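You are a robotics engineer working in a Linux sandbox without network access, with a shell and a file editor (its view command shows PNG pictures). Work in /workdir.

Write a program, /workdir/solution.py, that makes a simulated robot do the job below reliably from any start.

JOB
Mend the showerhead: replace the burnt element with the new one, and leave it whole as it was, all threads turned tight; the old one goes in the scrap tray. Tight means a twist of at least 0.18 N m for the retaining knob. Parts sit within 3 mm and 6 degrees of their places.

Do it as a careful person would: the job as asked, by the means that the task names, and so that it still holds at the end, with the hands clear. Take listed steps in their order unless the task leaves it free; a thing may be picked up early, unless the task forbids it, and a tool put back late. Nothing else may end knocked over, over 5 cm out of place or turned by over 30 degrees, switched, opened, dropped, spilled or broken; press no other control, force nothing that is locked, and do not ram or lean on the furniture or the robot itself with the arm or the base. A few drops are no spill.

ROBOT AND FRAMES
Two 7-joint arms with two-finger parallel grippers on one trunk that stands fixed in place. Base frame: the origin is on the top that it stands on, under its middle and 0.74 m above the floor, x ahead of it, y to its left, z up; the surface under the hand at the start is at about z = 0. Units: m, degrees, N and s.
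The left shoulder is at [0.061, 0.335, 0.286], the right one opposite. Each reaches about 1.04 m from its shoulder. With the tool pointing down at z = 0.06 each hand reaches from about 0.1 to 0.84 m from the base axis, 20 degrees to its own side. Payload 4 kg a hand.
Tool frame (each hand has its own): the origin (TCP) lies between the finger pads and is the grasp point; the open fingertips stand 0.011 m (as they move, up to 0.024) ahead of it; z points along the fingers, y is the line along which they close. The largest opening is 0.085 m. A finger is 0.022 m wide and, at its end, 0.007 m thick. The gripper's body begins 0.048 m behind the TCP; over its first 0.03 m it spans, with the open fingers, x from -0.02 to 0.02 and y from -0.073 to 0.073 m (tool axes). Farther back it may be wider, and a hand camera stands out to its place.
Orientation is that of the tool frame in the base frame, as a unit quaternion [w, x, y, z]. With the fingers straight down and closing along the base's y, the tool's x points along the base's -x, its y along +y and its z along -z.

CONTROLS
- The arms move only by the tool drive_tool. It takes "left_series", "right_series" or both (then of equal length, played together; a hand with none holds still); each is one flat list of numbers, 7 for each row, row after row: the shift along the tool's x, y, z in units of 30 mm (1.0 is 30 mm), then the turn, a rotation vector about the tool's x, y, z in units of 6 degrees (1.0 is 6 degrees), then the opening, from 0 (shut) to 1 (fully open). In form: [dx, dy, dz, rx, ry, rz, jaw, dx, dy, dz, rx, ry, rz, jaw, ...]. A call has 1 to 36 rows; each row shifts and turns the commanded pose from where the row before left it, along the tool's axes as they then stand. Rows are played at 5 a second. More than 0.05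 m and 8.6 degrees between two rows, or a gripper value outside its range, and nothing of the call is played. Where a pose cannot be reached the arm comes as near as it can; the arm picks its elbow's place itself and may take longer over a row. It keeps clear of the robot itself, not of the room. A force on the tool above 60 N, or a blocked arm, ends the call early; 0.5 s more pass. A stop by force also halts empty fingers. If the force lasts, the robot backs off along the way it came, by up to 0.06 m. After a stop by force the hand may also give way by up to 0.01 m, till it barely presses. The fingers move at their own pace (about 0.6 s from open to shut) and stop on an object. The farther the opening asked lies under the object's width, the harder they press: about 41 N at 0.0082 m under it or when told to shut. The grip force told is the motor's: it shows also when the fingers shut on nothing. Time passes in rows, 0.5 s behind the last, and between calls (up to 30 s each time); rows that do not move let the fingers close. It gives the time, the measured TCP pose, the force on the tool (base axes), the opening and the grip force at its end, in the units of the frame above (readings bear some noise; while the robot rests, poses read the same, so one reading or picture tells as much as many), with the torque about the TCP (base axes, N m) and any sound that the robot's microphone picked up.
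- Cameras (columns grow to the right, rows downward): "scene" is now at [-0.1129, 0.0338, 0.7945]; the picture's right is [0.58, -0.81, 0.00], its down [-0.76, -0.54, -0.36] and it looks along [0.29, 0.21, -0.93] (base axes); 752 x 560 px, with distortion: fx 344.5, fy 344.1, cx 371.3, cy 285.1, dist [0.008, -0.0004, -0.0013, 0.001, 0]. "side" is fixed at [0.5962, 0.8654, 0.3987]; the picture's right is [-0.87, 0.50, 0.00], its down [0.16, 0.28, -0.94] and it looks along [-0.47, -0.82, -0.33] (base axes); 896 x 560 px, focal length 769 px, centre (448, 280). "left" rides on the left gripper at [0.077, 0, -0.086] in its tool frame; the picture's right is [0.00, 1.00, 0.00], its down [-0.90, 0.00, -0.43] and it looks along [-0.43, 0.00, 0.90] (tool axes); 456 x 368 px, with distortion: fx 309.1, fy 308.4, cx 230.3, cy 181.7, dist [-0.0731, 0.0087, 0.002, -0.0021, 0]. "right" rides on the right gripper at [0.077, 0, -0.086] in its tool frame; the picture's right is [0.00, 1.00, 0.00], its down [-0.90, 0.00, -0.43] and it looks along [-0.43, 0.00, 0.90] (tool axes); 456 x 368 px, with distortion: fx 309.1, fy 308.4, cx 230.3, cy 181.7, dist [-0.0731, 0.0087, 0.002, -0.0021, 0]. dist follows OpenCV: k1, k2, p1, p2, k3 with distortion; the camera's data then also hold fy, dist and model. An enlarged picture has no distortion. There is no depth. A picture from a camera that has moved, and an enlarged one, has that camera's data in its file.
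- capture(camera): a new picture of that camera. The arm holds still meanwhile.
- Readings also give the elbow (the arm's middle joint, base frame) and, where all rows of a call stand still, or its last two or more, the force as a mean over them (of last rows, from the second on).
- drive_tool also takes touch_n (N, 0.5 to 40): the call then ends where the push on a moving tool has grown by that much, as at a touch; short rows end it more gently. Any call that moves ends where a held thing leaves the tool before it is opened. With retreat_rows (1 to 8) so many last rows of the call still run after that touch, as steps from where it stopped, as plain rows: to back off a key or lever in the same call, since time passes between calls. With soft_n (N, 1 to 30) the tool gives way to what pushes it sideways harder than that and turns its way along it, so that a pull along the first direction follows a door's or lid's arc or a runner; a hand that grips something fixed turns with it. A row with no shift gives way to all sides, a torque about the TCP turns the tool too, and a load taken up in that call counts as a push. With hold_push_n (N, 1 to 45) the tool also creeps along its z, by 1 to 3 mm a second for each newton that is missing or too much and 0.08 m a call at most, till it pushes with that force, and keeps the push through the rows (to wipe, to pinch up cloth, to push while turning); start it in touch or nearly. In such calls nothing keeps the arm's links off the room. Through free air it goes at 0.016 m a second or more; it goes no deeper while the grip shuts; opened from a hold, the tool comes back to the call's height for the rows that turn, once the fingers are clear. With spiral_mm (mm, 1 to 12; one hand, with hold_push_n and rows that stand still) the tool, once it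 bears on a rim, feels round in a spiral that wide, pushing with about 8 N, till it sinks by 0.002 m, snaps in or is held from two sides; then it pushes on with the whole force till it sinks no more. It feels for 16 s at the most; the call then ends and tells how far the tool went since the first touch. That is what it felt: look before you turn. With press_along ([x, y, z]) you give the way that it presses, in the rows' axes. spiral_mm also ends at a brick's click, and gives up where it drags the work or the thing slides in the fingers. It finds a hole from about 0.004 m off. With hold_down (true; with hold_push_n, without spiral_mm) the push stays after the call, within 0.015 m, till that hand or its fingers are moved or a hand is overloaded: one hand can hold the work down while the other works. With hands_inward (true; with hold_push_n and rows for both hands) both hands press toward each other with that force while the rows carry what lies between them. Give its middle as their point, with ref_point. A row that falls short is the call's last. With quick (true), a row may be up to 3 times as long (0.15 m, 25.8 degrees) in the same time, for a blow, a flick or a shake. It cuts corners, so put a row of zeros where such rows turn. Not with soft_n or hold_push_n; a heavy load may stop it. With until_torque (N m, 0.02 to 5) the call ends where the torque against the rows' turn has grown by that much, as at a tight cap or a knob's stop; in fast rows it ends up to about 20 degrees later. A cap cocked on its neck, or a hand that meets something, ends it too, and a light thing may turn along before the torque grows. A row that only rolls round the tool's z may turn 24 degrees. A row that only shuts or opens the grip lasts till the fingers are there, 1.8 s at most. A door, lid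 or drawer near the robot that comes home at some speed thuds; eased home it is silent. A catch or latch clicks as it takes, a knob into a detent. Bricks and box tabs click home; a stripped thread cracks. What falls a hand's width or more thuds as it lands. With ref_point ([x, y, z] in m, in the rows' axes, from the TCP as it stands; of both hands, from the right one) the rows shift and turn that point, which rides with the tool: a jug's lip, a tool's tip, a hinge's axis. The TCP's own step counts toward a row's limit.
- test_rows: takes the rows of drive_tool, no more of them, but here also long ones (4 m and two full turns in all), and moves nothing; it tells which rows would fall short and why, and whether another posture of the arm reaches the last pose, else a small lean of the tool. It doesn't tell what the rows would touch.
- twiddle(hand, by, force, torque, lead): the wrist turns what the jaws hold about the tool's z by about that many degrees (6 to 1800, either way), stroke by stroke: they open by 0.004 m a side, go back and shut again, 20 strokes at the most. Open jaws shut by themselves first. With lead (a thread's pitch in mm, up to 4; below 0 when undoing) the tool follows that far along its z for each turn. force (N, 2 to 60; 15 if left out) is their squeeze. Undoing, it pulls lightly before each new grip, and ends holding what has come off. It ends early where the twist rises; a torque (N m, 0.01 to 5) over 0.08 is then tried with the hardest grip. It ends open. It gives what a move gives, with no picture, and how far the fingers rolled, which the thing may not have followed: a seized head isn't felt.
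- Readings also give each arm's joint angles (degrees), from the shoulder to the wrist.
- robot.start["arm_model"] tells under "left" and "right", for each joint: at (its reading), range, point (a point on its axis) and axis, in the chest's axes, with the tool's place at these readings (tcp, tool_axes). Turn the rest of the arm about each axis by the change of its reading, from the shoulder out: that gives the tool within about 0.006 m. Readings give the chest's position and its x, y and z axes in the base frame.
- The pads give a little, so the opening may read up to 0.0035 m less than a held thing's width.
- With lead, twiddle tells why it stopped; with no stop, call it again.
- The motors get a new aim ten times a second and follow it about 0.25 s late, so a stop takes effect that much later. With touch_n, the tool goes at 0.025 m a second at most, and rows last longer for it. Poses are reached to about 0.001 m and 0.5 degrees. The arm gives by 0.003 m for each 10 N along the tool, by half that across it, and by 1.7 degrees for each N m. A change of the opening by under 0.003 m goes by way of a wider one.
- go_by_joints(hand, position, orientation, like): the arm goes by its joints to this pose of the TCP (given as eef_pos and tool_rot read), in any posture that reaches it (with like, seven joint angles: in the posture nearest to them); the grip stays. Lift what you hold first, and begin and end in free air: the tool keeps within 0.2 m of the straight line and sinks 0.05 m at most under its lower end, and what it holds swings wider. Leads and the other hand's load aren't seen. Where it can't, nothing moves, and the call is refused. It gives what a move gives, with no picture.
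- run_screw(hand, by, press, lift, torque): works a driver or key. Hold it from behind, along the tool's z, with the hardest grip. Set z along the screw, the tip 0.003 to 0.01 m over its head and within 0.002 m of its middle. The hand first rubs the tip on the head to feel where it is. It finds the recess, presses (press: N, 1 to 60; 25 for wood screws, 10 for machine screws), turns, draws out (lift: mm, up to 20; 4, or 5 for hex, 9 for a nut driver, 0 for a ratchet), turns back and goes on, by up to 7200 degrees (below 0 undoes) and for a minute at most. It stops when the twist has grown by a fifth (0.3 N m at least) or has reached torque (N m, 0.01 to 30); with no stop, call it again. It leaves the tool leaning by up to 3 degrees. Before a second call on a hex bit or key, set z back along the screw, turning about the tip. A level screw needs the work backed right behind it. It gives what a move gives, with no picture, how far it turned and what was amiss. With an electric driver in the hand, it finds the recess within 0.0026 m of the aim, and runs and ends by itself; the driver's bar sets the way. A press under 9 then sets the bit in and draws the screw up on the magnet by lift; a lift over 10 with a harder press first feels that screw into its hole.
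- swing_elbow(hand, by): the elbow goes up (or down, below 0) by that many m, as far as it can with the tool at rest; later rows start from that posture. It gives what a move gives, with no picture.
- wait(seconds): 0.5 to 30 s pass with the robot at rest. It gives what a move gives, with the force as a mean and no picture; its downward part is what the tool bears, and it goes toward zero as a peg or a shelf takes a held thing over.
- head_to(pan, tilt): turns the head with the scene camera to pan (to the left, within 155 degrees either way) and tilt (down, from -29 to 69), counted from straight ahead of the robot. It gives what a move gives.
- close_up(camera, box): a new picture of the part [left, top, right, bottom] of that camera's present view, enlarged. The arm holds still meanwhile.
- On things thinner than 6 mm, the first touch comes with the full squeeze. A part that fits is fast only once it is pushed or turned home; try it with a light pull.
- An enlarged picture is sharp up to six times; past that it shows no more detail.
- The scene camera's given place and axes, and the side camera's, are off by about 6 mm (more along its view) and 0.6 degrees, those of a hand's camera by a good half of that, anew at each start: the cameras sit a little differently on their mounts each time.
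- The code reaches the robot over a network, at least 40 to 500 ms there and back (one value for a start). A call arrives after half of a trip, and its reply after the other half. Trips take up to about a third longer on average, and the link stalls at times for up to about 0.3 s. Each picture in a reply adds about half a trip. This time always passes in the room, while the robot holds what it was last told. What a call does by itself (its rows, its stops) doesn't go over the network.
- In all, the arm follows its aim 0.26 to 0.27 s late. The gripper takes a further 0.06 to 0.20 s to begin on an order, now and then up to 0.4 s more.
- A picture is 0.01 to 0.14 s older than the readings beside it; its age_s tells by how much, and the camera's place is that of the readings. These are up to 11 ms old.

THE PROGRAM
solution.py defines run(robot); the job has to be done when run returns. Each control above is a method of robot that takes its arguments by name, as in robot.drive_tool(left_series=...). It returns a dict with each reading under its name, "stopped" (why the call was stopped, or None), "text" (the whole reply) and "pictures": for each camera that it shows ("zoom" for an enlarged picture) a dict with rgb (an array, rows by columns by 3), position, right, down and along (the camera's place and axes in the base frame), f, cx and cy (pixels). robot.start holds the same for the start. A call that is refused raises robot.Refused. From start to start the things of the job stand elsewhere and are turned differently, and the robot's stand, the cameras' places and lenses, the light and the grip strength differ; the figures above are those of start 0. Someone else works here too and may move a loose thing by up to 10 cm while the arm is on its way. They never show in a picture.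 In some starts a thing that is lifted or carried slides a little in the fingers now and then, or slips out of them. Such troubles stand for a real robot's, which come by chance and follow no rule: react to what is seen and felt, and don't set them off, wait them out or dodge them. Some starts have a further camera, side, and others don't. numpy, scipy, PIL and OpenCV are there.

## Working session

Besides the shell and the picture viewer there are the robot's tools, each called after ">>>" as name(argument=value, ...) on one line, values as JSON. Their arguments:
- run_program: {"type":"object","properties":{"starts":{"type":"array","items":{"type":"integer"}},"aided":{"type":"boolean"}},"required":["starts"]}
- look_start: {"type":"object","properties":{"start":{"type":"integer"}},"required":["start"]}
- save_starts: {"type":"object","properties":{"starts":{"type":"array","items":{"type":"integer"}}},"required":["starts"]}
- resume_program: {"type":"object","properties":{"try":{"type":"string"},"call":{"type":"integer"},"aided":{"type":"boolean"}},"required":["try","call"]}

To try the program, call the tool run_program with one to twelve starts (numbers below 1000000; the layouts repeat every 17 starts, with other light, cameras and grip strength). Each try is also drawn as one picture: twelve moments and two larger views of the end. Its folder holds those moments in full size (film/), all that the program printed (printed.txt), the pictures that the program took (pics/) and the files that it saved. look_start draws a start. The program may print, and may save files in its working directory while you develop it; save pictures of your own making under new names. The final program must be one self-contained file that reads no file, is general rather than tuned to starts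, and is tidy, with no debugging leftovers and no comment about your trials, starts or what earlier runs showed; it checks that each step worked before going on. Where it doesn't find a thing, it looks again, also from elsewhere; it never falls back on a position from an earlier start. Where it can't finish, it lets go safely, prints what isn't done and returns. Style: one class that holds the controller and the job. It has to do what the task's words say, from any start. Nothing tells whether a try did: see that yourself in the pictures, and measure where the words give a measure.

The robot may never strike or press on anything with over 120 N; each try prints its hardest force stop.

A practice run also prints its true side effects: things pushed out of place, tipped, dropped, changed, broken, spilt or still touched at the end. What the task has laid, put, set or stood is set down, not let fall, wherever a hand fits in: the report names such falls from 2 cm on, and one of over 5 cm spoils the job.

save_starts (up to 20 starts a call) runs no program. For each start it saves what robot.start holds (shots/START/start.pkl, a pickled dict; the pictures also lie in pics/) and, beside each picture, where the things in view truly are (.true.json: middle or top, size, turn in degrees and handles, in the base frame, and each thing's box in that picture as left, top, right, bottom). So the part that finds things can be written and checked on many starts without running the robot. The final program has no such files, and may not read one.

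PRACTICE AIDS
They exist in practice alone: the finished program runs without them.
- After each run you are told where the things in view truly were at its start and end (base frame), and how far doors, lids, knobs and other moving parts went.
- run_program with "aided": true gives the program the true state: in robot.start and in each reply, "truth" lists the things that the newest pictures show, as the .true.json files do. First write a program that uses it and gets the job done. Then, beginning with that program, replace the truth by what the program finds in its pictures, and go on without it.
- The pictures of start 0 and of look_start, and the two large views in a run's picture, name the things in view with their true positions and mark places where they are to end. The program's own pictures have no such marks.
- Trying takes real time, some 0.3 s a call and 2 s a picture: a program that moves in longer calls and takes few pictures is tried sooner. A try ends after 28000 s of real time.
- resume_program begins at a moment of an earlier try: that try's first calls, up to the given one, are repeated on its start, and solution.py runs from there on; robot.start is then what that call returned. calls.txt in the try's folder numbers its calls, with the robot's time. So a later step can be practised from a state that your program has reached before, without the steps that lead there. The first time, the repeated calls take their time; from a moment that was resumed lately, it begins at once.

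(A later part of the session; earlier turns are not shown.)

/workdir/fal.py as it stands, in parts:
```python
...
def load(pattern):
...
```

View /workdir/runs/038_start155/film.png

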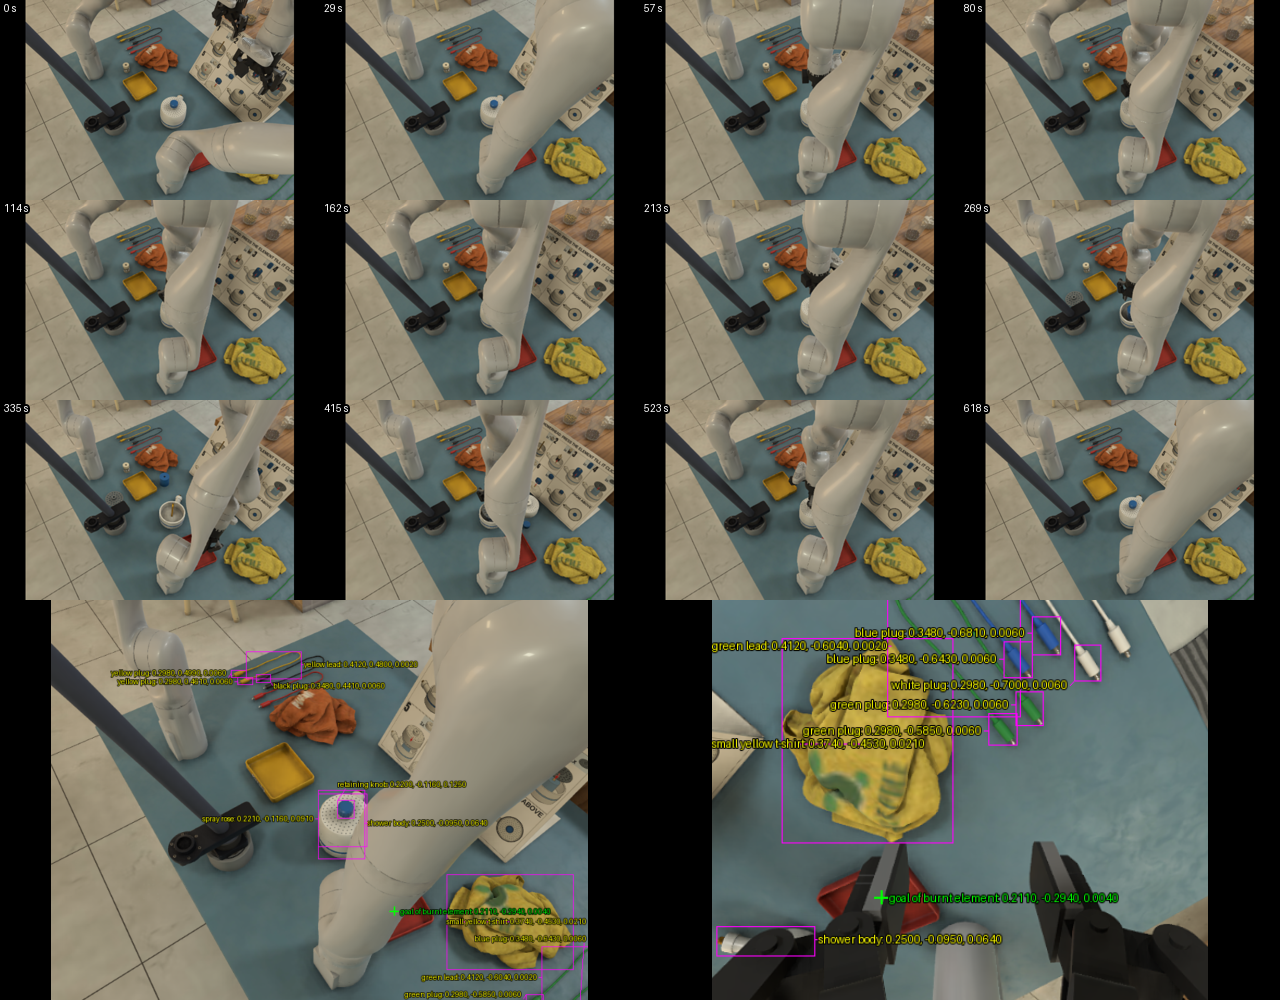

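View /workdir/runs/038_start156/film.png

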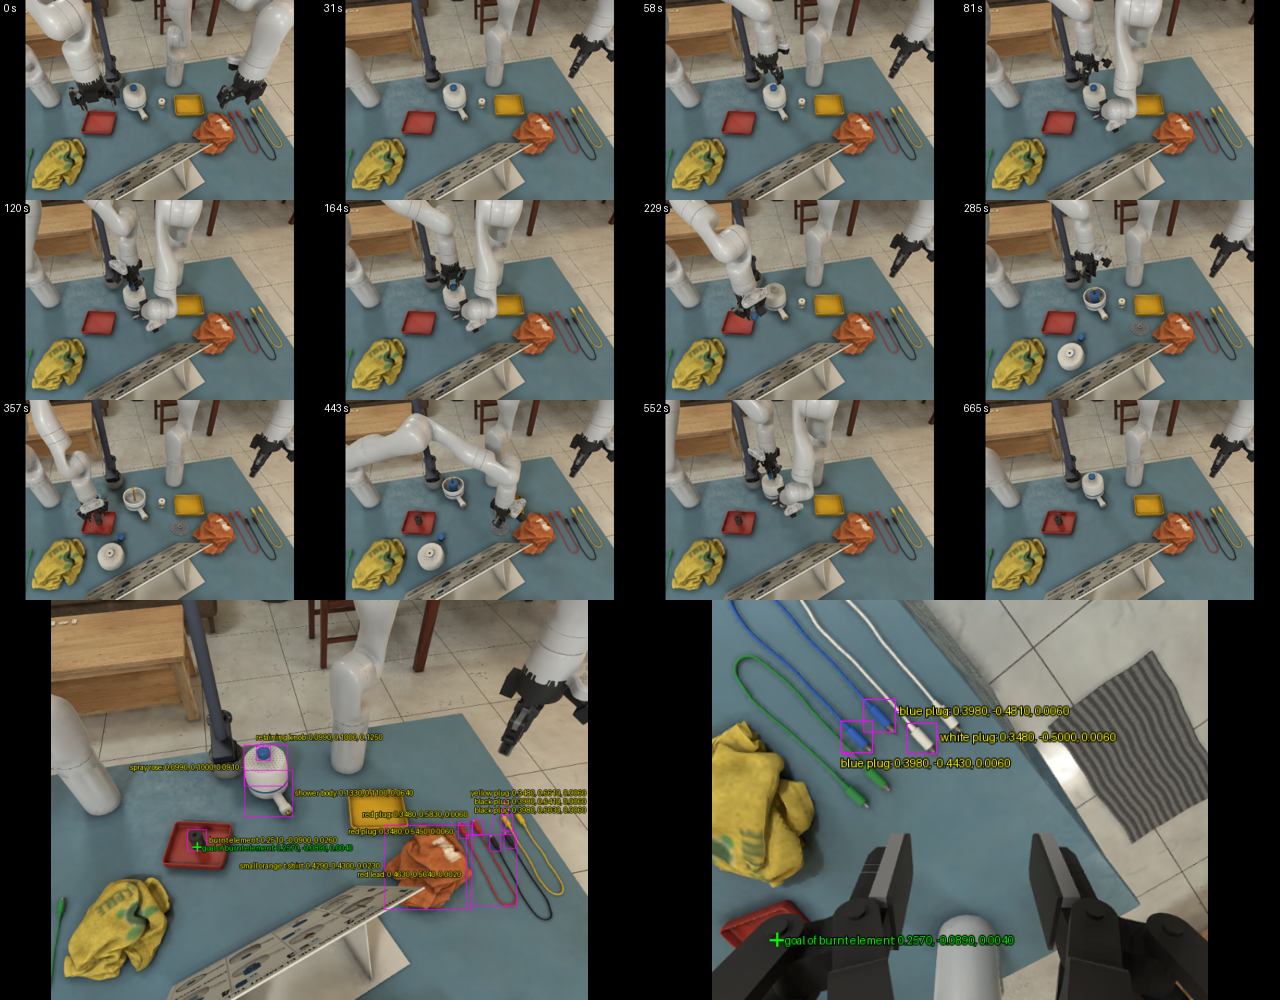

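```bash
cd /workdir; ls runs/038_start155 runs/038_start155/pics | head -80; head -c 1500 runs/038_start156/calls.txt
```

```text
runs/038_start155:
calls.txt
film
film.png
pics
printed.txt
solution.py

runs/038_start155/pics:
000_left.json
000_left.png
000_right.json
000_right.png
000_scene.json
000_scene.png
000_side.json
000_side.png
009_left.json
009_left.png
012_left.json
012_left.png
016_left.json
016_left.png
019_left.json
019_left.png
023_right.json
023_right.png
026_right.json
026_right.png
030_right.json
030_right.png
033_right.json
033_right.png
037_zoom.json
037_zoom.png
040_zoom.json
040_zoom.png
043_zoom.json
043_zoom.png
047_zoom.json
047_zoom.png
050_zoom.json
050_zoom.png
054_zoom.json
054_zoom.png
060_zoom.json
060_zoom.png
065_zoom.json
065_zoom.png
070_zoom.json
070_zoom.png
125_right.json
125_right.png
126_zoom.json
126_zoom.png
133_zoom.json
133_zoom.png
140_right.json
140_right.png
141_zoom.json
141_zoom.png
148_zoom.json
148_zoom.png
156_right.json
156_right.png
157_zoom.json
157_zoom.png
163_zoom.json
163_zoom.png
171_right.json
171_right.png
172_zoom.json
172_zoom.png
180_zoom.json
180_zoom.png
183_zoom.json
183_zoom.png
188_zoom.json
188_zoom.png
192_zoom.json
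1 1.2 s drive_tool
2 2.3 s drive_tool
3 10.6 s go_by_joints
4 11.5 s drive_tool
5 19.2 s go_by_joints
6 20.1 s drive_tool
7 20.3 s capture
8 20.6 s test_rows
9 22.7 s drive_tool
10 22.9 s capture
11 23.1 s test_rows
12 25.4 s drive_tool
13 25.6 s capture
14 25.9 s test_rows
15 27.3 s drive_tool
16 27.5 s capture
17 30.7 s go_by_joints
18 31.6 s drive_tool
19 31.7 s capture
20 32.0 s test_rows
21 34.1 s drive_tool
22 34.3 s capture
23 34.5 s test_rows
24 36.6 s drive_tool
25 36.8 s capture
26 37.0 s test_rows
27 38.5 s drive_tool
28 38.7 s capture
29 47.6 s go_by_joints
30 48.5 s drive_tool
31 48.6 s close_up
32 49.5 s test_rows
33 50.8 s drive_tool
34 51.0 s close_up
35 51.8 s test_rows
36 53.0 s drive_tool
37 53.2 s close_up
38 53.5 s test_rows
39 54.8 s drive_tool
40 55.0 s close_up
41 55.2 s test_rows
42 57.7 s drive_tool
43 57.9 s close_up
44 58.2 s test_rows
45 62.2 s drive_tool
46 62.4 s close_up
47 62.7 s test_rows
48 65.2 s drive_tool
49 68.0 s test_rows
50 69.0 s drive_tool
51 69.2 s close_up
52 70.6 s drive_tool
53 73.9 s go_by_joints
54 75.4 s drive_tool
55 75.6 s close_up
56 76.9 s drive_tool
57 79.2 s drive_tool
58 80.7 s drive_tool
59 80.9 s close_up
60 83.2 s drive_tool
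61 85.1 s drive_tool
62 86.4 s drive_tool
63 89.8 s drive_tool
64 96.8 s drive_tool
65 101.9 s drive_tool
66 108.2 s drive_tool
67 113.3 s drive_tool
68 119.8 s drive_tool
69 124.9 s drive_tool
70 131.4 s drive_tool
71 136.5 s drive_tool
72 143.0 s drive_tool
73 148.8 s drive_tool
74 155.3 s dri
```

```bash
cd /workdir && ls runs/038_start155/pics/*.png | xargs -n1 basename | tr '\n' ' '; echo; ls runs/038_start156/pics/*.png | xargs -n1 basename | head -24 | tr '\n' ' '; echo; for s in 150 151; do cat runs/038_start$s/printed.txt; ls runs/038_start$s/pics/*.png | xargs -n1 basename | tr '\n' ' '; echo; done; cat sheet.py; cat runs/038_start156/pics/040_zoom.json
```

```text
000_left.png 000_right.png 000_scene.png 000_side.png 009_left.png 012_left.png 016_left.png 019_left.png 023_right.png 026_right.png 030_right.png 033_right.png 037_zoom.png 040_zoom.png 043_zoom.png 047_zoom.png 050_zoom.png 054_zoom.png 060_zoom.png 065_zoom.png 070_zoom.png 125_right.png 126_zoom.png 133_zoom.png 140_right.png 141_zoom.png 148_zoom.png 156_right.png 157_zoom.png 163_zoom.png 171_right.png 172_zoom.png 180_zoom.png 183_zoom.png 188_zoom.png 192_zoom.png 207_right.png 208_zoom.png 214_right.png 217_zoom.png 225_zoom.png 226_zoom.png 233_zoom.png 234_zoom.png 237_zoom.png 245_zoom.png 246_zoom.png 253_zoom.png 254_zoom.png 257_zoom.png 264_zoom.png 265_zoom.png 272_zoom.png 273_zoom.png 276_zoom.png 283_zoom.png 284_zoom.png 291_zoom.png 292_zoom.png 295_zoom.png 303_zoom.png 306_zoom.png 311_zoom.png 315_zoom.png 317_zoom.png 318_zoom.png 361_zoom.png 362_zoom.png 
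000_left.png 000_right.png 000_scene.png 000_side.png 009_left.png 012_left.png 016_left.png 019_left.png 023_right.png 026_right.png 030_right.png 033_right.png 037_zoom.png 040_zoom.png 044_zoom.png 047_zoom.png 050_zoom.png 054_zoom.png 060_zoom.png 065_zoom.png 071_zoom.png 129_right.png 130_zoom.png 136_zoom.png 
Trouble: the right arm was stopped: stopped in row 8 (right hand): the held thing left the tool; the commanded pose is now the measured one.
The showerhead is mended.
000_left.png 000_right.png 000_scene.png 000_side.png 009_left.png 012_left.png 016_left.png 019_left.png 023_right.png 026_right.png 030_right.png 033_right.png 037_zoom.png 040_zoom.png 044_zoom.png 047_zoom.png 050_zoom.png 054_zoom.png 060_zoom.png 066_zoom.png 071_zoom.png 126_right.png 127_zoom.png 133_zoom.png 141_right.png 142_zoom.png 149_zoom.png 157_right.png 158_zoom.png 164_zoom.png 172_right.png 173_zoom.png 181_zoom.png 184_zoom.png 188_zoom.png 193_zoom.png 208_right.png 209_zoom.png 215_right.png 218_zoom.png 229_zoom.png 230_zoom.png 233_zoom.png 234_zoom.png 237_zoom.png 238_zoom.png 241_right.png 242_zoom.png 246_right.png 247_zoom.png 258_right.png 264_right.png 265_zoom.png 277_right.png 284_right.png 285_zoom.png 288_zoom.png 296_zoom.png 297_zoom.png 304_zoom.png 305_zoom.png 308_zoom.png 316_zoom.png 317_zoom.png 323_zoom.png 324_zoom.png 327_zoom.png 335_zoom.png 336_zoom.png 342_zoom.png 343_zoom.png 346_zoom.png 353_zoom.png 354_zoom.png 361_zoom.png 362_zoom.png 365_zoom.png 373_zoom.png 376_zoom.png 380_zoom.png 385_zoom.png 387_zoom.png 388_zoom.png 431_zoom.png 432_zoom.png 
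Trouble: the right arm was stopped: stopped in row 4 (right hand): the held thing left the tool; the commanded pose is now the measured one.
The showerhead is mended.
000_left.png 000_right.png 000_scene.png 000_side.png 009_left.png 012_left.png 016_left.png 019_left.png 023_right.png 026_right.png 030_right.png 033_right.png 037_zoom.png 040_zoom.png 043_zoom.png 047_zoom.png 050_zoom.png 054_zoom.png 060_zoom.png 065_zoom.png 070_zoom.png 127_right.png 128_zoom.png 135_zoom.png 142_right.png 143_zoom.png 150_zoom.png 158_right.png 159_zoom.png 166_zoom.png 174_right.png 175_zoom.png 182_zoom.png 185_zoom.png 190_zoom.png 194_zoom.png 209_right.png 210_zoom.png 216_right.png 219_zoom.png 227_right.png 228_zoom.png 234_zoom.png 242_zoom.png 243_zoom.png 250_zoom.png 251_zoom.png 255_zoom.png 262_zoom.png 263_zoom.png 270_zoom.png 271_zoom.png 274_zoom.png 281_zoom.png 282_zoom.png 289_zoom.png 290_zoom.png 293_zoom.png 302_zoom.png 303_zoom.png 307_zoom.png 308_zoom.png 311_zoom.png 312_zoom.png 315_right.png 318_zoom.png 325_zoom.png 326_zoom.png 333_zoom.png 334_zoom.png 337_zoom.png 345_zoom.png 348_zoom.png 353_zoom.png 357_zoom.png 359_zoom.png 360_zoom.png 401_zoom.png 402_zoom.png 
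import sys,cv2,numpy as np
def sheet(files,out,cols,w=None,labels=None):
    ims=[cv2.imread(f) if isinstance(f,str) else f for f in files]
    w=w or ims[0].shape[1]
    ims=[cv2.resize(i,(w,int(i.shape[0]*w/i.shape[1])),interpolation=cv2.INTER_AREA if w<i.shape[1] else cv2.INTER_CUBIC) for i in ims]
    h=max(i.shape[0] for i in ims)
    rows=(len(ims)+cols-1)//cols
    S=np.zeros((rows*h,cols*w,3),np.uint8)
    for k,i in enumerate(ims):
        r,c=divmod(k,cols)
        S[r*h:r*h+i.shape[0],c*w:c*w+w]=i
        l=labels[k] if labels else (files[k] if isinstance(files[k],str) else str(k))
        cv2.putText(S,str(l)[-40:],(c*w+4,r*h+16),0,0.5,(0,0,0),3);cv2.putText(S,str(l)[-40:],(c*w+4,r*h+16),0,0.5,(0,255,255),1)
    cv2.imwrite(out,S)
if __name__=='__main__':
    sheet(sys.argv[4:],sys.argv[1],int(sys.argv[2]),int(sys.argv[3]))
{"position": [0.2212, 0.1599, 0.2862], "right": [0.8192, -0.5735, -0.0017], "down": [-0.5169, -0.7397, 0.4307], "along": [-0.2483, -0.352, -0.9024], "f": 503.7, "cx": 224.0, "cy": 211.0, "age_s": 0.109}xargs: basename: terminated by signal 13
```

```bash
cd /workdir/runs && python ../sheet.py ../v/a.png 5 300 038_start155/pics/{207_right,214_right}.png 038_start156/pics/{047_zoom,050_zoom,054_zoom}.png 038_start150/pics/{229_zoom,233_zoom,237_zoom,241_right,247_zoom,265_zoom,285_zoom,304_zoom}.png 038_start151/pics/{302_zoom,307_zoom,311_zoom,315_right,318_zoom,333_zoom,402_zoom}.png
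```

```text
(no output)
```

View /workdir/v/a.png

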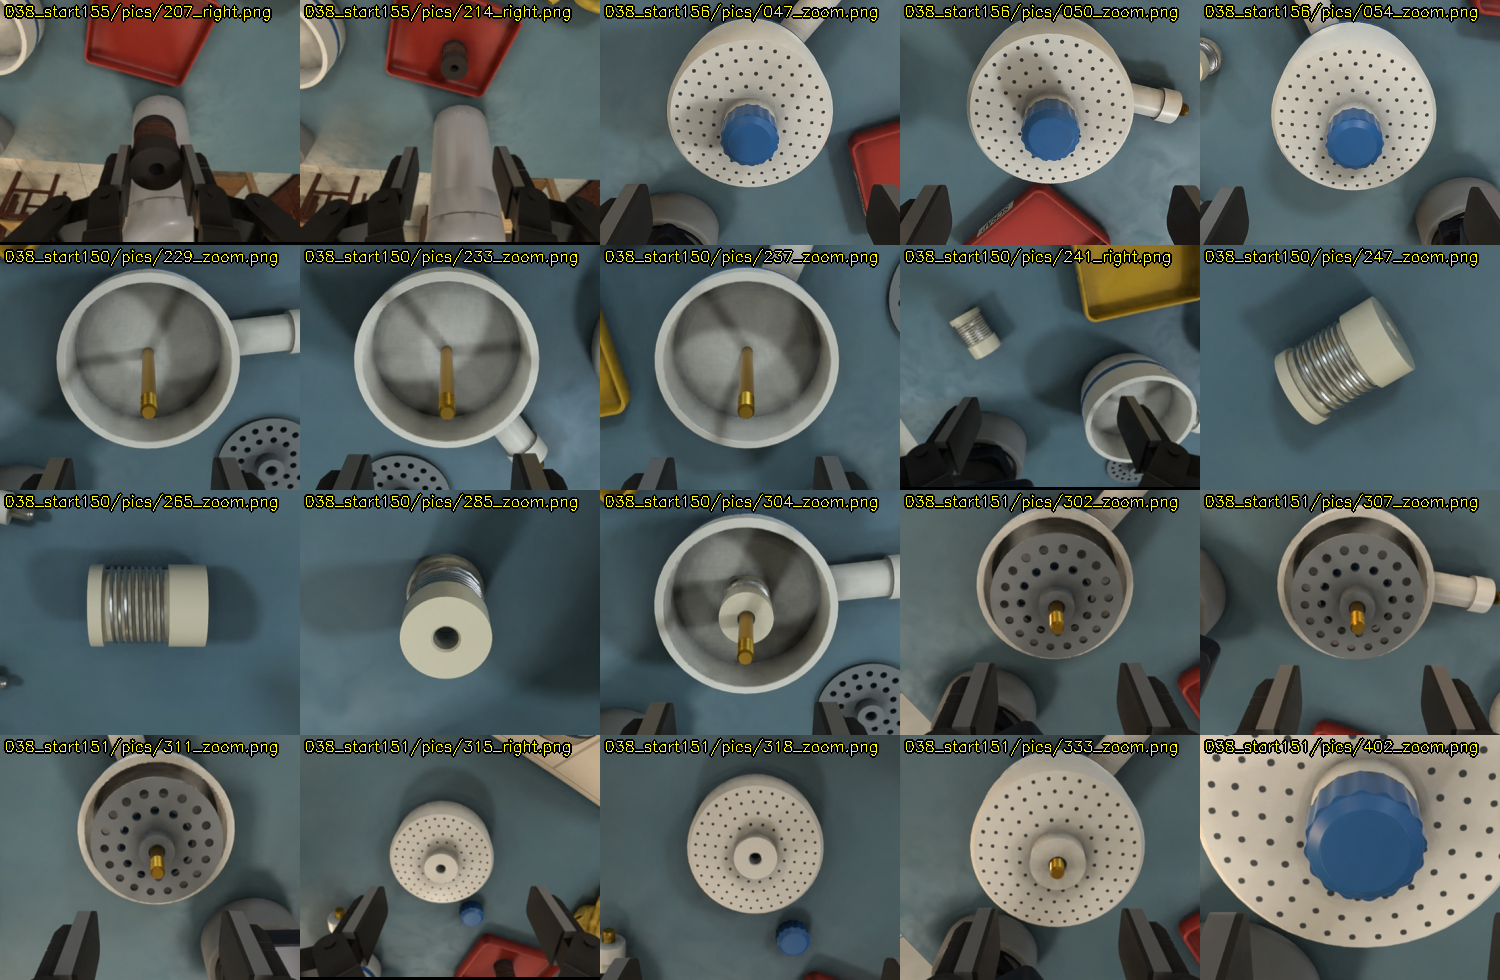

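```bash
cd /workdir/runs/038_start156 && ls film; python - <<'E'
import json,numpy as np
for n in "037 040 044 047 050 054 060 065 071".split():
    j=json.load(open(f"pics/{n}_zoom.json"));p=np.array(j['position']);a=np.array(j['along'])
    t=(0.116-p[2])/a[2]
    print(n,np.round(p,3),np.round(p+t*a,3),j['f'],j['cx'],j['cy'])
E
python ../../sheet.py ../../v/a.png 5 300 pics/{033_right,037_zoom,040_zoom,044_zoom,047_zoom,050_zoom,054_zoom,060_zoom,065_zoom,071_zoom}.png
```

```text
00_0s.png
01_31s.png
02_58s.png
03_81s.png
04_120s.png
05_164s.png
06_229s.png
07_285s.png
08_357s.png
09_443s.png
10_552s.png
11_665s.png
037 [0.258 0.171 0.355] [0.192 0.078 0.116] 368.5 263.9 203.7
040 [0.221 0.16  0.286] [0.174 0.094 0.116] 503.7 224.0 211.0
044 [0.222 0.158 0.345] [0.159 0.069 0.116] 616.0 226.7 276.9
047 [0.223 0.159 0.284] [0.177 0.094 0.116] 478.1 229.1 205.2
050 [0.141 0.165 0.285] [0.18  0.095 0.116] 481.5 229.1 206.1
054 [0.254 0.085 0.285] [0.174 0.098 0.116] 481.4 224.2 208.6
060 [0.221 0.16  0.285] [0.175 0.093 0.116] 501.8 226.6 210.2
065 [0.218 0.16  0.285] [0.173 0.094 0.116] 501.9 228.4 208.4
071 [0.218 0.16  0.285] [0.173 0.094 0.116] 501.9 228.4 210.2
```

View /workdir/v/a.png

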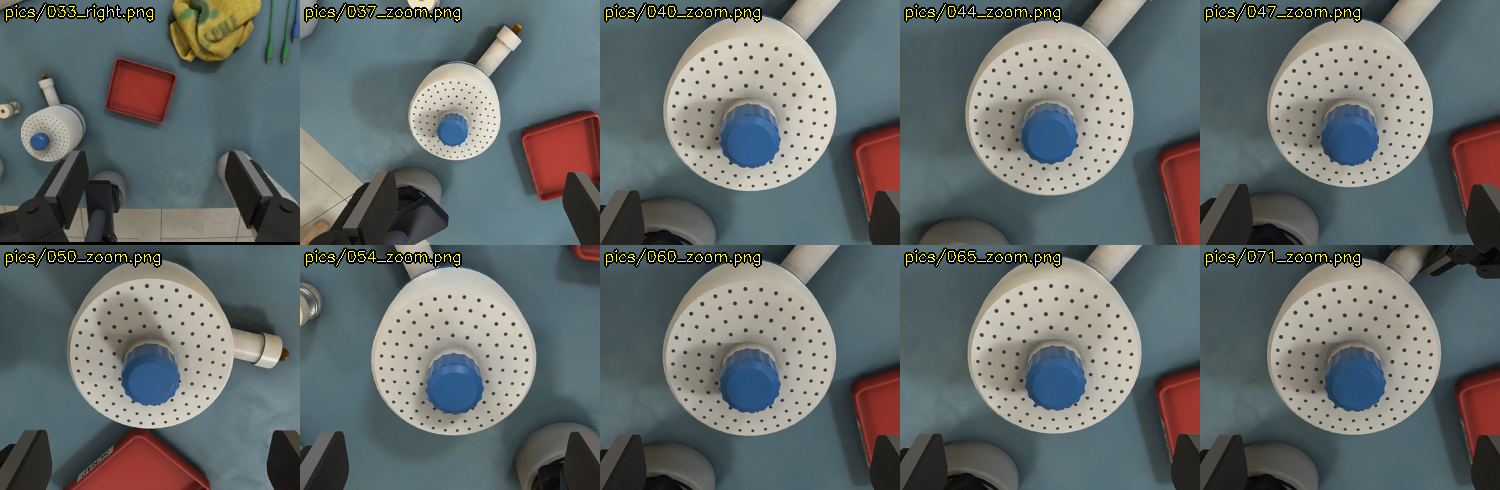

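```bash
cd /workdir/runs/038_start156 && python - <<'E'
import json,glob,numpy as np
for f in sorted(glob.glob('pics/*_zoom.json')):
    n=f[5:8]
    if not 180<int(n)<290: continue
    j=json.load(open(f));p=np.array(j['position']);a=np.array(j['along'])
    t=(0.116-p[2])/a[2]
    print(n,np.round(p,3),np.round(p+t*a,3),j['f'])
E
sed -n 185,235p calls.txt | tr '\n' ';'; ls pics/2[0-6]*.png
```

```text
184 [0.257 0.17  0.356] [0.191 0.078 0.116] 417.9
187 [0.215 0.159 0.284] [0.17  0.093 0.116] 589.7
192 [0.216 0.158 0.285] [0.171 0.092 0.116] 589.7
196 [0.216 0.158 0.285] [0.171 0.092 0.116] 589.7
212 [ 0.323 -0.07   0.292] [ 0.243 -0.094  0.116] 657.7
221 [0.265 0.283 0.281] [0.218 0.219 0.116] 965.9
228 [0.214 0.158 0.297] [0.164 0.087 0.116] 616.2
232 [0.136 0.16  0.294] [0.087 0.09  0.116] 604.7
233 [0.136 0.16  0.294] [0.087 0.09  0.116] 661.8
240 [0.142 0.162 0.294] [0.094 0.093 0.116] 614.3
241 [0.142 0.162 0.294] [0.094 0.093 0.116] 661.5
249 [0.14  0.163 0.285] [0.094 0.097 0.116] 592.7
250 [0.14  0.163 0.285] [0.094 0.097 0.116] 1271.7
253 [ 0.177 -0.028  0.287] [ 0.13  -0.093  0.116] 820.9
260 [0.143 0.163 0.3  ] [0.093 0.092 0.116] 628.9
261 [0.143 0.163 0.3  ] [0.093 0.091 0.116] 547.0
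268 [0.142 0.161 0.298] [0.093 0.09  0.116] 622.6
269 [0.142 0.161 0.298] [0.093 0.09  0.116] 544.9
275 [0.144 0.161 0.285] [0.098 0.095 0.116] 592.7
276 [0.144 0.161 0.285] [0.098 0.095 0.116] 1011.7
279 [0.416 0.333 0.284] [0.358 0.278 0.116] 681.6
287 [0.109 0.112 0.283] [0.063 0.047 0.116] 509.5
288 [0.109 0.112 0.283] [0.063 0.047 0.116] 345.0
185 358.8 s capture;186 359.1 s test_rows;187 361.4 s drive_tool;188 361.6 s close_up;189 364.5 s drive_tool;190 366.4 s drive_tool;191 367.9 s drive_tool;192 369.3 s drive_tool;193 369.5 s test_rows;194 372.0 s drive_tool;195 372.2 s close_up;196 372.5 s capture;197 373.1 s test_rows;198 374.4 s drive_tool;199 374.6 s close_up;200 374.9 s close_up;201 377.2 s drive_tool;202 379.3 s drive_tool;203 380.6 s drive_tool;204 380.8 s test_rows;205 382.3 s drive_tool;206 382.5 s close_up;207 382.8 s close_up;208 385.2 s drive_tool;209 392.1 s drive_tool;210 394.1 s drive_tool;211 395.4 s drive_tool;212 395.6 s test_rows;213 397.5 s drive_tool;214 397.7 s close_up;215 398.0 s close_up;216 398.4 s test_rows;217 400.3 s drive_tool;218 400.4 s close_up;219 403.4 s drive_tool;220 405.3 s drive_tool;221 407.3 s drive_tool;222 408.8 s drive_tool;223 409.0 s test_rows;224 411.7 s drive_tool;225 411.9 s close_up;226 412.2 s close_up;227 414.5 s drive_tool;228 419.0 s drive_tool;229 421.5 s drive_tool;230 421.7 s test_rows;231 423.2 s drive_tool;232 423.4 s close_up;233 423.7 s close_up;234 426.1 s drive_tool;235 433.0 s drive_tool;pics/211_right.png
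pics/212_zoom.png
pics/218_right.png
pics/221_zoom.png
pics/228_zoom.png
pics/229_right.png
pics/232_zoom.png
pics/233_zoom.png
pics/240_zoom.png
pics/241_zoom.png
pics/249_zoom.png
pics/250_zoom.png
pics/253_zoom.png
pics/260_zoom.png
pics/261_zoom.png
pics/268_zoom.png
pics/269_zoom.png
```

```bash
cd /workdir/runs/038_start156 && python ../../sheet.py ../../v/a.png 4 360 pics/{196_zoom,211_right,218_right,221_zoom,228_zoom,229_right,232_zoom,240_zoom}.png film/{08_357s,09_443s}.png; cat pics/218_right.json; cat pics/229_right.json
```

```text
{"position": [0.3255, -0.0656, 0.2888], "right": [0.2853, -0.9584, 0.0009], "down": [-0.8664, -0.2575, 0.4278], "along": [-0.4098, -0.1228, -0.9039], "f": 309.1, "cx": 230.3, "cy": 181.7, "fy": 308.4, "dist": [-0.0731, 0.0087, 0.002, -0.0021, 0], "model": "radial", "age_s": 0.123}{"position": [0.2138, 0.1581, 0.2965], "right": [0.8185, -0.5745, 0.0015], "down": [-0.5191, -0.7385, 0.4303], "along": [-0.2462, -0.353, -0.9026], "f": 309.1, "cx": 230.3, "cy": 181.7, "fy": 308.4, "dist": [-0.0731, 0.0087, 0.002, -0.0021, 0], "model": "radial", "age_s": 0.119}
```

View /workdir/v/a.png

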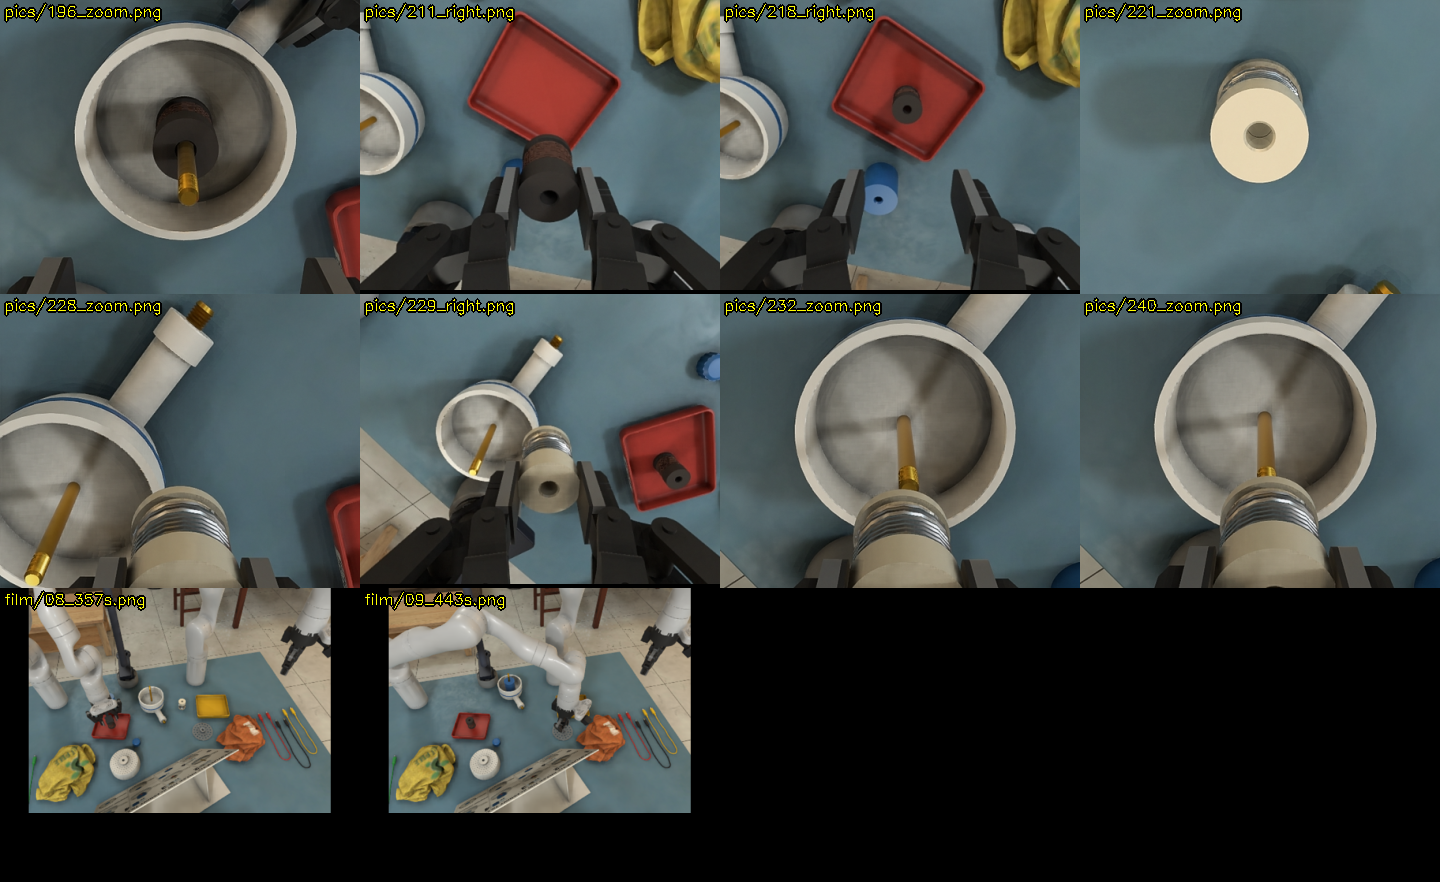

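```bash
cd /workdir; ls runs | sed 's/_start.*//' | sort | uniq -c | tr '\n' ' '; echo; cat d1.py; ls runs/034_start138; tail -n 60 runs/034_start138/log.txt | cut -c1-220
```

```text
      1 002       1 003       1 004       1 005       1 006       1 007       1 008       1 009       1 010       1 011       1 012       1 013      12 014      12 015       1 016      12 017      12 018      12 019       1 020       6 021      12 022      12 023      12 024       2 025      12 026       1 027      12 028      12 029      12 030       8 031      12 032      12 033      12 034      12 035      12 036      12 037      12 038 


# ---------------------------------------------------------------- dev harness
import pickle, re, time, traceback, zlib, base64
np.set_printoptions(precision=1, suppress=True, linewidth=200, legacy='1.25')
TN = {"knob": "retaining knob", "rose": "spray rose", "strainer": "strainer disc", "chamber": "heating chamber",
      "body": "shower body"}
RESUME = None
STOP = None


class Dev(Mender):
    n = 0
    step = 0
    quiet = False
    truth = {}

    def note(s, *a):
        with open('log.txt', 'a') as f:
            print(f"{s.n:3d} {s.state['time']:6.1f}", *a, file=f)

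    def call(s, control, **k):
        s.n += 1
        try:
            r = super().call(control, **k)
        except s.robot.Refused as e:
            s.note('REFUSED', control, str(e)[:200]); raise
        if hasattr(s, 'tw') and s.worker: s.tw.append(r.get(s.worker + '_ft_torque', [0] * 3)[2])
        if r.get('pictures'):
            s.truth = {t['name']: t for t in r.get('truth') or []}
        h = re.findall(r'heard[^\n]*', r['text'])
        if h: s.note('HEARD', h)
        if r['stopped'] and 'asked' not in r['stopped'] or 'out of reach' in r['text']: s.note('STOP', r['text'].split(chr(10))[-1][:300], [r[h + '_eef_pos'] for h in HANDS])
        for hand in HANDS:
            if s.held[hand] and not s.holds(hand, s.held[hand].width): s.note('LOST', hand, s.held[hand].name, s.state[hand + '_width'])
        return r

    def true(s, name):
        t = s.truth.get(TN.get(name, name))
        if t is None: return None
        xy = np.array(t['centre'][:2]) + (.036 * s.heading(t['yaw']) if name == 'body' else 0)
        return np.r_[xy, t.get('foot_top_z', [np.nan])[0]]

    def fit_standing(s, *a, **k):
        s.last = super().fit_standing(*a, **k); return s.last

    def find(s, *a):
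        s.quiet = True; r = super().find(*a); s.quiet = False
        if r: s.note(' find', a[1], r.foot * 1000, round(r.score, 2), r.points)
        return r

    def fit(s, *a):
        s.last = super().fit(*a); return s.last

    def foot_on_rod(s, view, name):
        r = super().foot_on_rod(view, name); t = s.true(name)
        s.note(' onrod' if r is not None else ' NOTONROD', name, round(s.last.score, 2), s.last.points, '' if r is None else (r - s.seat(name)) * 1000, '' if t is None or r is None else f'err {(r - t) * 1000}')
        return r

    def confirm(s, view, name, foot, reach, rises=None):
        r = super().confirm(view, name, foot, reach, rises)
        if not s.quiet:
            t = s.true(name); f = s.last
            s.note(' see' if r else ' NOSEE', name, f.foot * 1000, 'moved', (f.foot - foot) * 1000, round(f.score, 2), f.points,
                   '' if t is None else f'err {(f.foot - t) * 1000}')
        return r

    def fit_mount(s, hand, *a):
        s.quiet = True; r = super().fit_mount(hand, *a); s.quiet = False
        s.note(' mount', hand, len(a[0]), r if r is None else r * 1000); return r

    def fit_held(s, hand):
        r = super().fit_held(hand); h = s.held[hand]; t = s.true(h.name)
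        s.note(' held' if r else ' NOHELD', h.name, h.foot * 1000, round(s.upright_tilt(hand), 1),
               '' if t is None else f'err {(s.held_pose(hand)[0] - t) * 1000}')
        return r

    def grasp(s, hand, name, foot):
        super().grasp(hand, name, foot); s.note(' grasp', hand, name, s.aim[hand][3:], s.held[hand].foot * 1000, s.state[hand + '_width'], s.state[hand + '_force'])

    def lower(s, hand, pose, f):
        r = super().lower(hand, pose, f); s.note(' lower', pose[:3] * 1000, pose[3:], round(r * 1000, 1), s.state[hand + '_force']); return r

    def let_go(s, hand):
        n = s.held[hand].name; r = super().let_go(hand); s.note(' letgo', n, r * 1000); return r

    def tighten_knob(s, foot):
        s.tw = []; r = super().tighten_knob(foot); s.note(' twist', round(s.aim[s.worker][3], 1), s.tw[-3:], r); return r

    def knob_is_on_thread(s):
        r = super().knob_is_on_thread(); s.note(' onthread', r, round(s.aim[s.worker][2] * 1000, 1)); return r

    def turn_knob(s, foot, yaw, step=ROLL_STEP, **o):
        y = s.aim[s.worker][3]; r = super().turn_knob(foot, yaw, step, **o); w = s.worker
        if abs(yaw - y) > 4: s.note(' turn', round(y), round(s.aim[w][3]), round(r[0][2] * 1000, 1), r[1], s.state[w + '_force'], s.state[w + '_ft_torque'], s.state[w + '_width'])
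        return r

    def plan_hold(s, *a):
        r = super().plan_hold(*a); s.note(' plan', a[0], r and (round(r.score, 2), r.elbow_out, r.lean, round(r.wait_yaw), np.round(r.stroke))); return r

    def in_reach(s, hand, poses):
        s.n += 1; r = super().in_reach(hand, poses)
        if not r: s.note(' NOREACH', hand, s.aim[hand] * [1000, 1000, 1000, 1, 1], poses[-1] * [1000, 1000, 1000, 1, 1])
        return r

    def is_bare(s, *a):
        r = super().is_bare(*a)
        if not r: s.note(' NOTBARE', a[1] * 1000)
        return r

    def attempt(s, action):
        try:
            action(); return True
        except (RuntimeError, s.robot.Refused) as e:
            print(f"{s.n} Trouble: {e}."); s.note('TROUBLE', e); return False

    def mend(s):
        steps = s.steps()
        while s.step < len(steps) and s.step != STOP:
            d = {k: v for k, v in s.__dict__.items() if k not in ('robot', 'last')}
            d['state'] = {k: v for k, v in s.state.items() if k not in ('pictures', 'truth')}
            open(f'state_{s.step}_{s.n}.pkl', 'wb').write(zlib.compress(pickle.dumps(d)))
            s.note('STEP', s.step, steps[s.step][0], s.worker)
            if not s.do_step(steps[s.step][1]): break
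            s.step += 1
        if s.step != STOP: s.attempt(s.withdraw)
        s.note('END', s.step); print('END', s.step, 'of', len(steps))


def run(robot):
    if RESUME:
        s = Dev.__new__(Dev); s.__dict__.update(pickle.loads(zlib.decompress(base64.b64decode(RESUME)))); s.robot = robot; s.state.update(robot.start)
    else:
        s = Dev(robot)
    try:
        s.mend()
    except Exception:
        s.note('CRASH', traceback.format_exc()); print('CRASH', traceback.format_exc()[-300:])
calls.txt
film
film.png
log.txt
pics
printed.txt
solution.py
state_0_0.pkl
state_10_255.pkl
state_1_28.pkl
state_2_105.pkl
state_3_119.pkl
state_4_133.pkl
state_5_147.pkl
state_6_182.pkl
state_7_201.pkl
state_8_219.pkl
state_9_237.pkl
200  369.8  see body [ 225.4 -118.7   -0.1] moved [ 0.5  1.5 -0.1] 0.93 172 
201  369.8  onrod new element 0.84 73 [ 0.1 -0.   0.3] 
201  369.8 STEP 7 put on the chamber right
204  372.2  see chamber [320.8  64.9  -0.4] moved [-0.1  0.3 -0.4] 0.89 90 
207  378.9  grasp right chamber [216.6   0. ] [ 0. -0. 57.] 0.0478 [-0.3, -0.9, -0.5]
211  383.1  see body [ 225.2 -119.1   -0.2] moved [-0.2 -0.4 -0.2] 0.92 111 
212  383.1  held chamber [-0.5 -0.3 57. ] -0.0 
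214  392.6  lower [ 225.8 -119.    87. ] [212.1  -0. ] 0.2 [-0.3, 0.3, 0.9]
215  393.8  letgo chamber [ 225.4 -117.8   30.2]
218  395.9  see body [ 225.5 -118.    -0.2] moved [ 0.3  1.1 -0.2] 0.94 168 
219  395.9  onrod chamber 0.92 84 [ 0.1 -0.1 -0.2] 
219  395.9 STEP 8 put on the strainer right
222  398.7  see strainer [ 65.6 129.9  -0.2] moved [ 0.5  0.1 -0.2] 0.97 93 
225  405.1  grasp right strainer [234.4   0. ] [ 0.6  0.  28.3] 0.0219 [-0.1, -0.1, 0.9]
229  409.7  see body [ 226.  -118.9   -0.1] moved [ 0.5 -0.9 -0.1] 0.95 121 
230  409.7  held strainer [ 0.5 -0.2 28.3] -0.0 
232  416.7  lower [ 225.7 -119.3  110.3] [212.1  -0. ] -0.1 [-1.0, -0.2, 0.1]
233  418.0  letgo strainer [ 225.9 -119.5   81.9]
236  419.7  see body [ 225.5 -119.6    0.1] moved [-0.5 -0.7  0.1] 0.93 139 
237  419.7  onrod strainer 0.89 86 [ 0.4 -0.  -0.2] 
237  419.7 STEP 9 put on the rose right
240  422.0  see rose [ 390.5 -164.5    0.2] moved [0.2 0.5 0.2] 0.97 141 
243  428.2  grasp right rose [186.6   0. ] [-0.2 -0.  62.5] 0.0322 [0.4, 0.9, -0.2]
247  432.4  see body [ 226.1 -120.3    0. ] moved [ 0.6 -0.7  0. ] 0.89 83 
248  432.4  held rose [-0.1 -0.2 62.5] 0.0 
250  441.0  lower [ 226.4 -120.5  128.5] [212.1   0. ] 0.1 [0.1, -0.3, 0.5]
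251  442.2  letgo rose [ 226.7 -120.4   66.1]
254  444.0  see rose [ 226.9 -120.3   66.1] moved [0.8 0.1 0.1] 0.8 136 
255  444.0  onrod rose 0.81 136 [0.  0.  0.1] 
255  444.0 STEP 10 screw the knob tight right
258  446.5  see knob [ 325.7 -235.1   -1. ] moved [ 0.4 -0.4 -1. ] 0.73 73 
262  454.5 TROUBLE the fingers missed the knob
266  459.9  NOSEE knob [ 328.2 -250.7   -1. ] moved [  2.9 -16.   -1. ] 0.0 0 
267  459.9  find knob [ 418.9 -263.9   -3.3] 0.81 51
270  462.3  see knob [ 419.  -262.2   -1. ] moved [ 0.1  1.7 -3. ] 0.73 72 
273  468.6  grasp right knob [149.7   0. ] [-1.5 -0.  26.4] 0.0319 [0.3, -0.7, 0.1]
278  474.8  see rose [ 226.4 -120.    66. ] moved [-0.5  0.3  0. ] 0.74 130 
281  476.5  see rose [ 226.5 -120.5   66.1] moved [ 0.1 -0.5  0.1] 0.78 120 
281  476.5  plan right (4.39, 0.0, 36.0, 176, array([ 68., 308.]))
285  483.9  see rose [ 226.9 -120.5   66.1] moved [0.4 0.  0.1] 0.83 121 
289  489.1  see rose [ 226.7 -120.7   66.1] moved [-0.2 -0.3  0.1] 0.83 120 
291  490.4  see rose [ 226.8 -120.7   66.1] moved [0.  0.  0.1] 0.82 120 
292  490.4  held knob [-1.2 -0.2 26.2] -0.0 
294  494.6  lower [ 228.  -121.   149.7] [176.1  -0. ] 2.9 [-0.4, 0.1, 0.6]
295  496.4  turn 176 144 122.4 False [0.4, -2.4, 3.2] [-0.01, 0.0, -0.01] 0.0319
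299  500.5  onthread True 149.5
301  511.7  turn 308 68 122.7 False [-1.3, 1.5, 0.5] [0.04, 0.04, 0.01] 0.0319
303  523.8  turn 308 68 121.8 False [-2.3, -1.3, 0.7] [0.0, 0.03, 0.02] 0.0319
305  535.2  turn 308 68 121.0 False [-1.1, -1.0, 0.0] [0.01, -0.02, -0.05] 0.0319
307  546.8  turn 308 68 120.2 False [0.3, -1.6, 0.0] [-0.01, 0.04, -0.03] 0.0318
309  558.6  turn 308 68 119.3 False [0.2, -1.7, -0.1] [-0.03, 0.02, -0.05] 0.0318
311  570.3  turn 308 68 118.5 False [-1.8, -2.0, 0.3] [-0.02, 0.01, 0.0] 0.032
313  582.0  turn 308 68 117.7 False [-0.9, -2.6, 4.6] [-0.02, -0.05, -0.01] 0.0313
315  593.8  turn 308 68 116.8 False [-2.1, -1.9, 0.4] [0.08, 0.04, 0.0] 0.0313
317  605.1  turn 308 81 116.0 True [0.3, -1.2, 1.0] [-0.02, 0.01, -0.19] 0.0319
321  613.2  twist 92.1 [0.27, 0.13, 0.52] True
322  615.2  letgo knob [ 226.2 -120.5  116.5]
332  630.1  see rose [ 226.5 -119.8   66.1] moved [-0.3  0.9  0.1] 0.79 108 
333  630.1  onrod knob 0.8 72 [0.1 0.5 1.5] 
336  637.8 END 11
```

```bash
cd /workdir && for s in 155 156 157; do echo == $s; tail -n 62 runs/038_start$s/calls.txt | awk '{d=$2-p; p=$2; printf "%s:%s(%.1f) ", $1, substr($4,1,5), d}'; echo; done
```

```text
== 155
262:drive(451.7) 263:drive(1.8) 264:go_by(1.9) 265:drive(0.8) 266:close(0.1) 267:test_(0.3) 268:drive(1.3) 269:close(0.1) 270:drive(2.0) 271:go_by(3.8) 272:drive(1.5) 273:close(0.1) 274:drive(1.4) 275:drive(2.2) 276:drive(1.4) 277:close(0.1) 278:drive(1.2) 279:close(0.1) 280:close(0.3) 281:drive(2.1) 282:drive(1.8) 283:drive(1.8) 284:drive(0.8) 285:drive(1.3) 286:drive(0.8) 287:drive(5.8) 288:drive(5.8) 289:drive(7.3) 290:drive(5.1) 291:drive(6.4) 292:drive(5.1) 293:drive(6.4) 294:drive(5.1) 295:drive(6.4) 296:drive(5.8) 297:drive(6.5) 298:drive(5.0) 299:drive(7.2) 300:drive(5.0) 301:drive(6.7) 302:drive(5.0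) 303:drive(6.7) 304:drive(4.5) 305:drive(3.5) 306:drive(1.2) 307:drive(1.2) 308:drive(1.2) 309:drive(1.6) 310:drive(2.9) 311:drive(1.0) 312:drive(1.4) 313:drive(1.6) 314:drive(1.3) 315:go_by(3.8) 316:drive(0.8) 317:test_(0.1) 318:drive(1.8) 319:close(0.3) 320:close(0.2) 321:drive(0.9) 322:go_by(5.7) 323:drive(0.8) 
== 156
283:drive(500.9) 284:drive(1.8) 285:go_by(2.3) 286:drive(0.9) 287:close(0.1) 288:test_(0.5) 289:drive(1.3) 290:close(0.1) 291:drive(1.6) 292:go_by(3.4) 293:drive(1.5) 294:close(0.2) 295:drive(1.3) 296:drive(2.3) 297:drive(1.3) 298:close(0.2) 299:drive(1.3) 300:close(0.2) 301:close(0.4) 302:drive(2.2) 303:drive(1.7) 304:drive(1.9) 305:drive(0.9) 306:drive(1.3) 307:drive(0.9) 308:drive(5.1) 309:drive(5.1) 310:drive(6.5) 311:drive(5.1) 312:drive(6.5) 313:drive(5.1) 314:drive(6.9) 315:drive(5.1) 316:drive(6.3) 317:drive(5.1) 318:drive(6.3) 319:drive(5.1) 320:drive(6.7) 321:drive(5.1) 322:drive(6.3) 323:drive(5.1) 324:drive(6.5) 325:drive(4.7) 326:drive(3.3) 327:drive(1.3) 328:drive(1.3) 329:drive(1.3) 330:drive(1.3) 331:drive(3.2) 332:drive(1.1) 333:drive(1.5) 334:drive(1.7) 335:drive(1.3) 336:go_by(3.4) 337:drive(0.9) 338:test_(0.2) 339:drive(1.3) 340:close(0.2) 341:close(0.3) 342:drive(1.1) 343:go_by(6.2) 344:drive(0.9) 
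== 157
265:drive(445.2) 266:drive(1.6) 267:go_by(1.8) 268:drive(0.8) 269:close(0.0) 270:test_(0.4) 271:drive(1.2) 272:close(0.0) 273:drive(4.6) 274:go_by(3.3) 275:drive(1.2) 276:close(0.0) 277:drive(1.2) 278:drive(2.2) 279:drive(1.4) 280:close(0.0) 281:drive(1.8) 282:close(0.1) 283:close(0.2) 284:drive(2.0) 285:drive(1.6) 286:drive(1.7) 287:drive(0.8) 288:drive(1.2) 289:drive(0.8) 290:drive(6.8) 291:drive(5.0) 292:drive(6.9) 293:drive(5.0) 294:drive(6.7) 295:drive(5.0) 296:drive(6.2) 297:drive(5.0) 298:drive(6.2) 299:drive(5.0) 300:drive(6.5) 301:drive(5.0) 302:drive(6.4) 303:drive(5.0) 304:drive(6.4) 305:drive(5.0) 306:drive(6.6) 307:drive(4.6) 308:drive(3.4) 309:drive(1.2) 310:drive(1.2) 311:drive(1.2) 312:drive(1.3) 313:drive(1.2) 314:drive(1.0) 315:drive(1.4) 316:drive(1.6) 317:drive(1.1) 318:go_by(3.3) 319:drive(0.8) 320:test_(0.0) 321:drive(4.4) 322:close(0.1) 323:close(0.2) 324:drive(0.9) 325:go_by(5.2) 326:drive(0.8) 
```

```bash
cd /workdir; md5sum solution.py final_v4.py
```

```text
e679ba3036223ef672ce795f355b6c6b  solution.py
e679ba3036223ef672ce795f355b6c6b  final_v4.py
```

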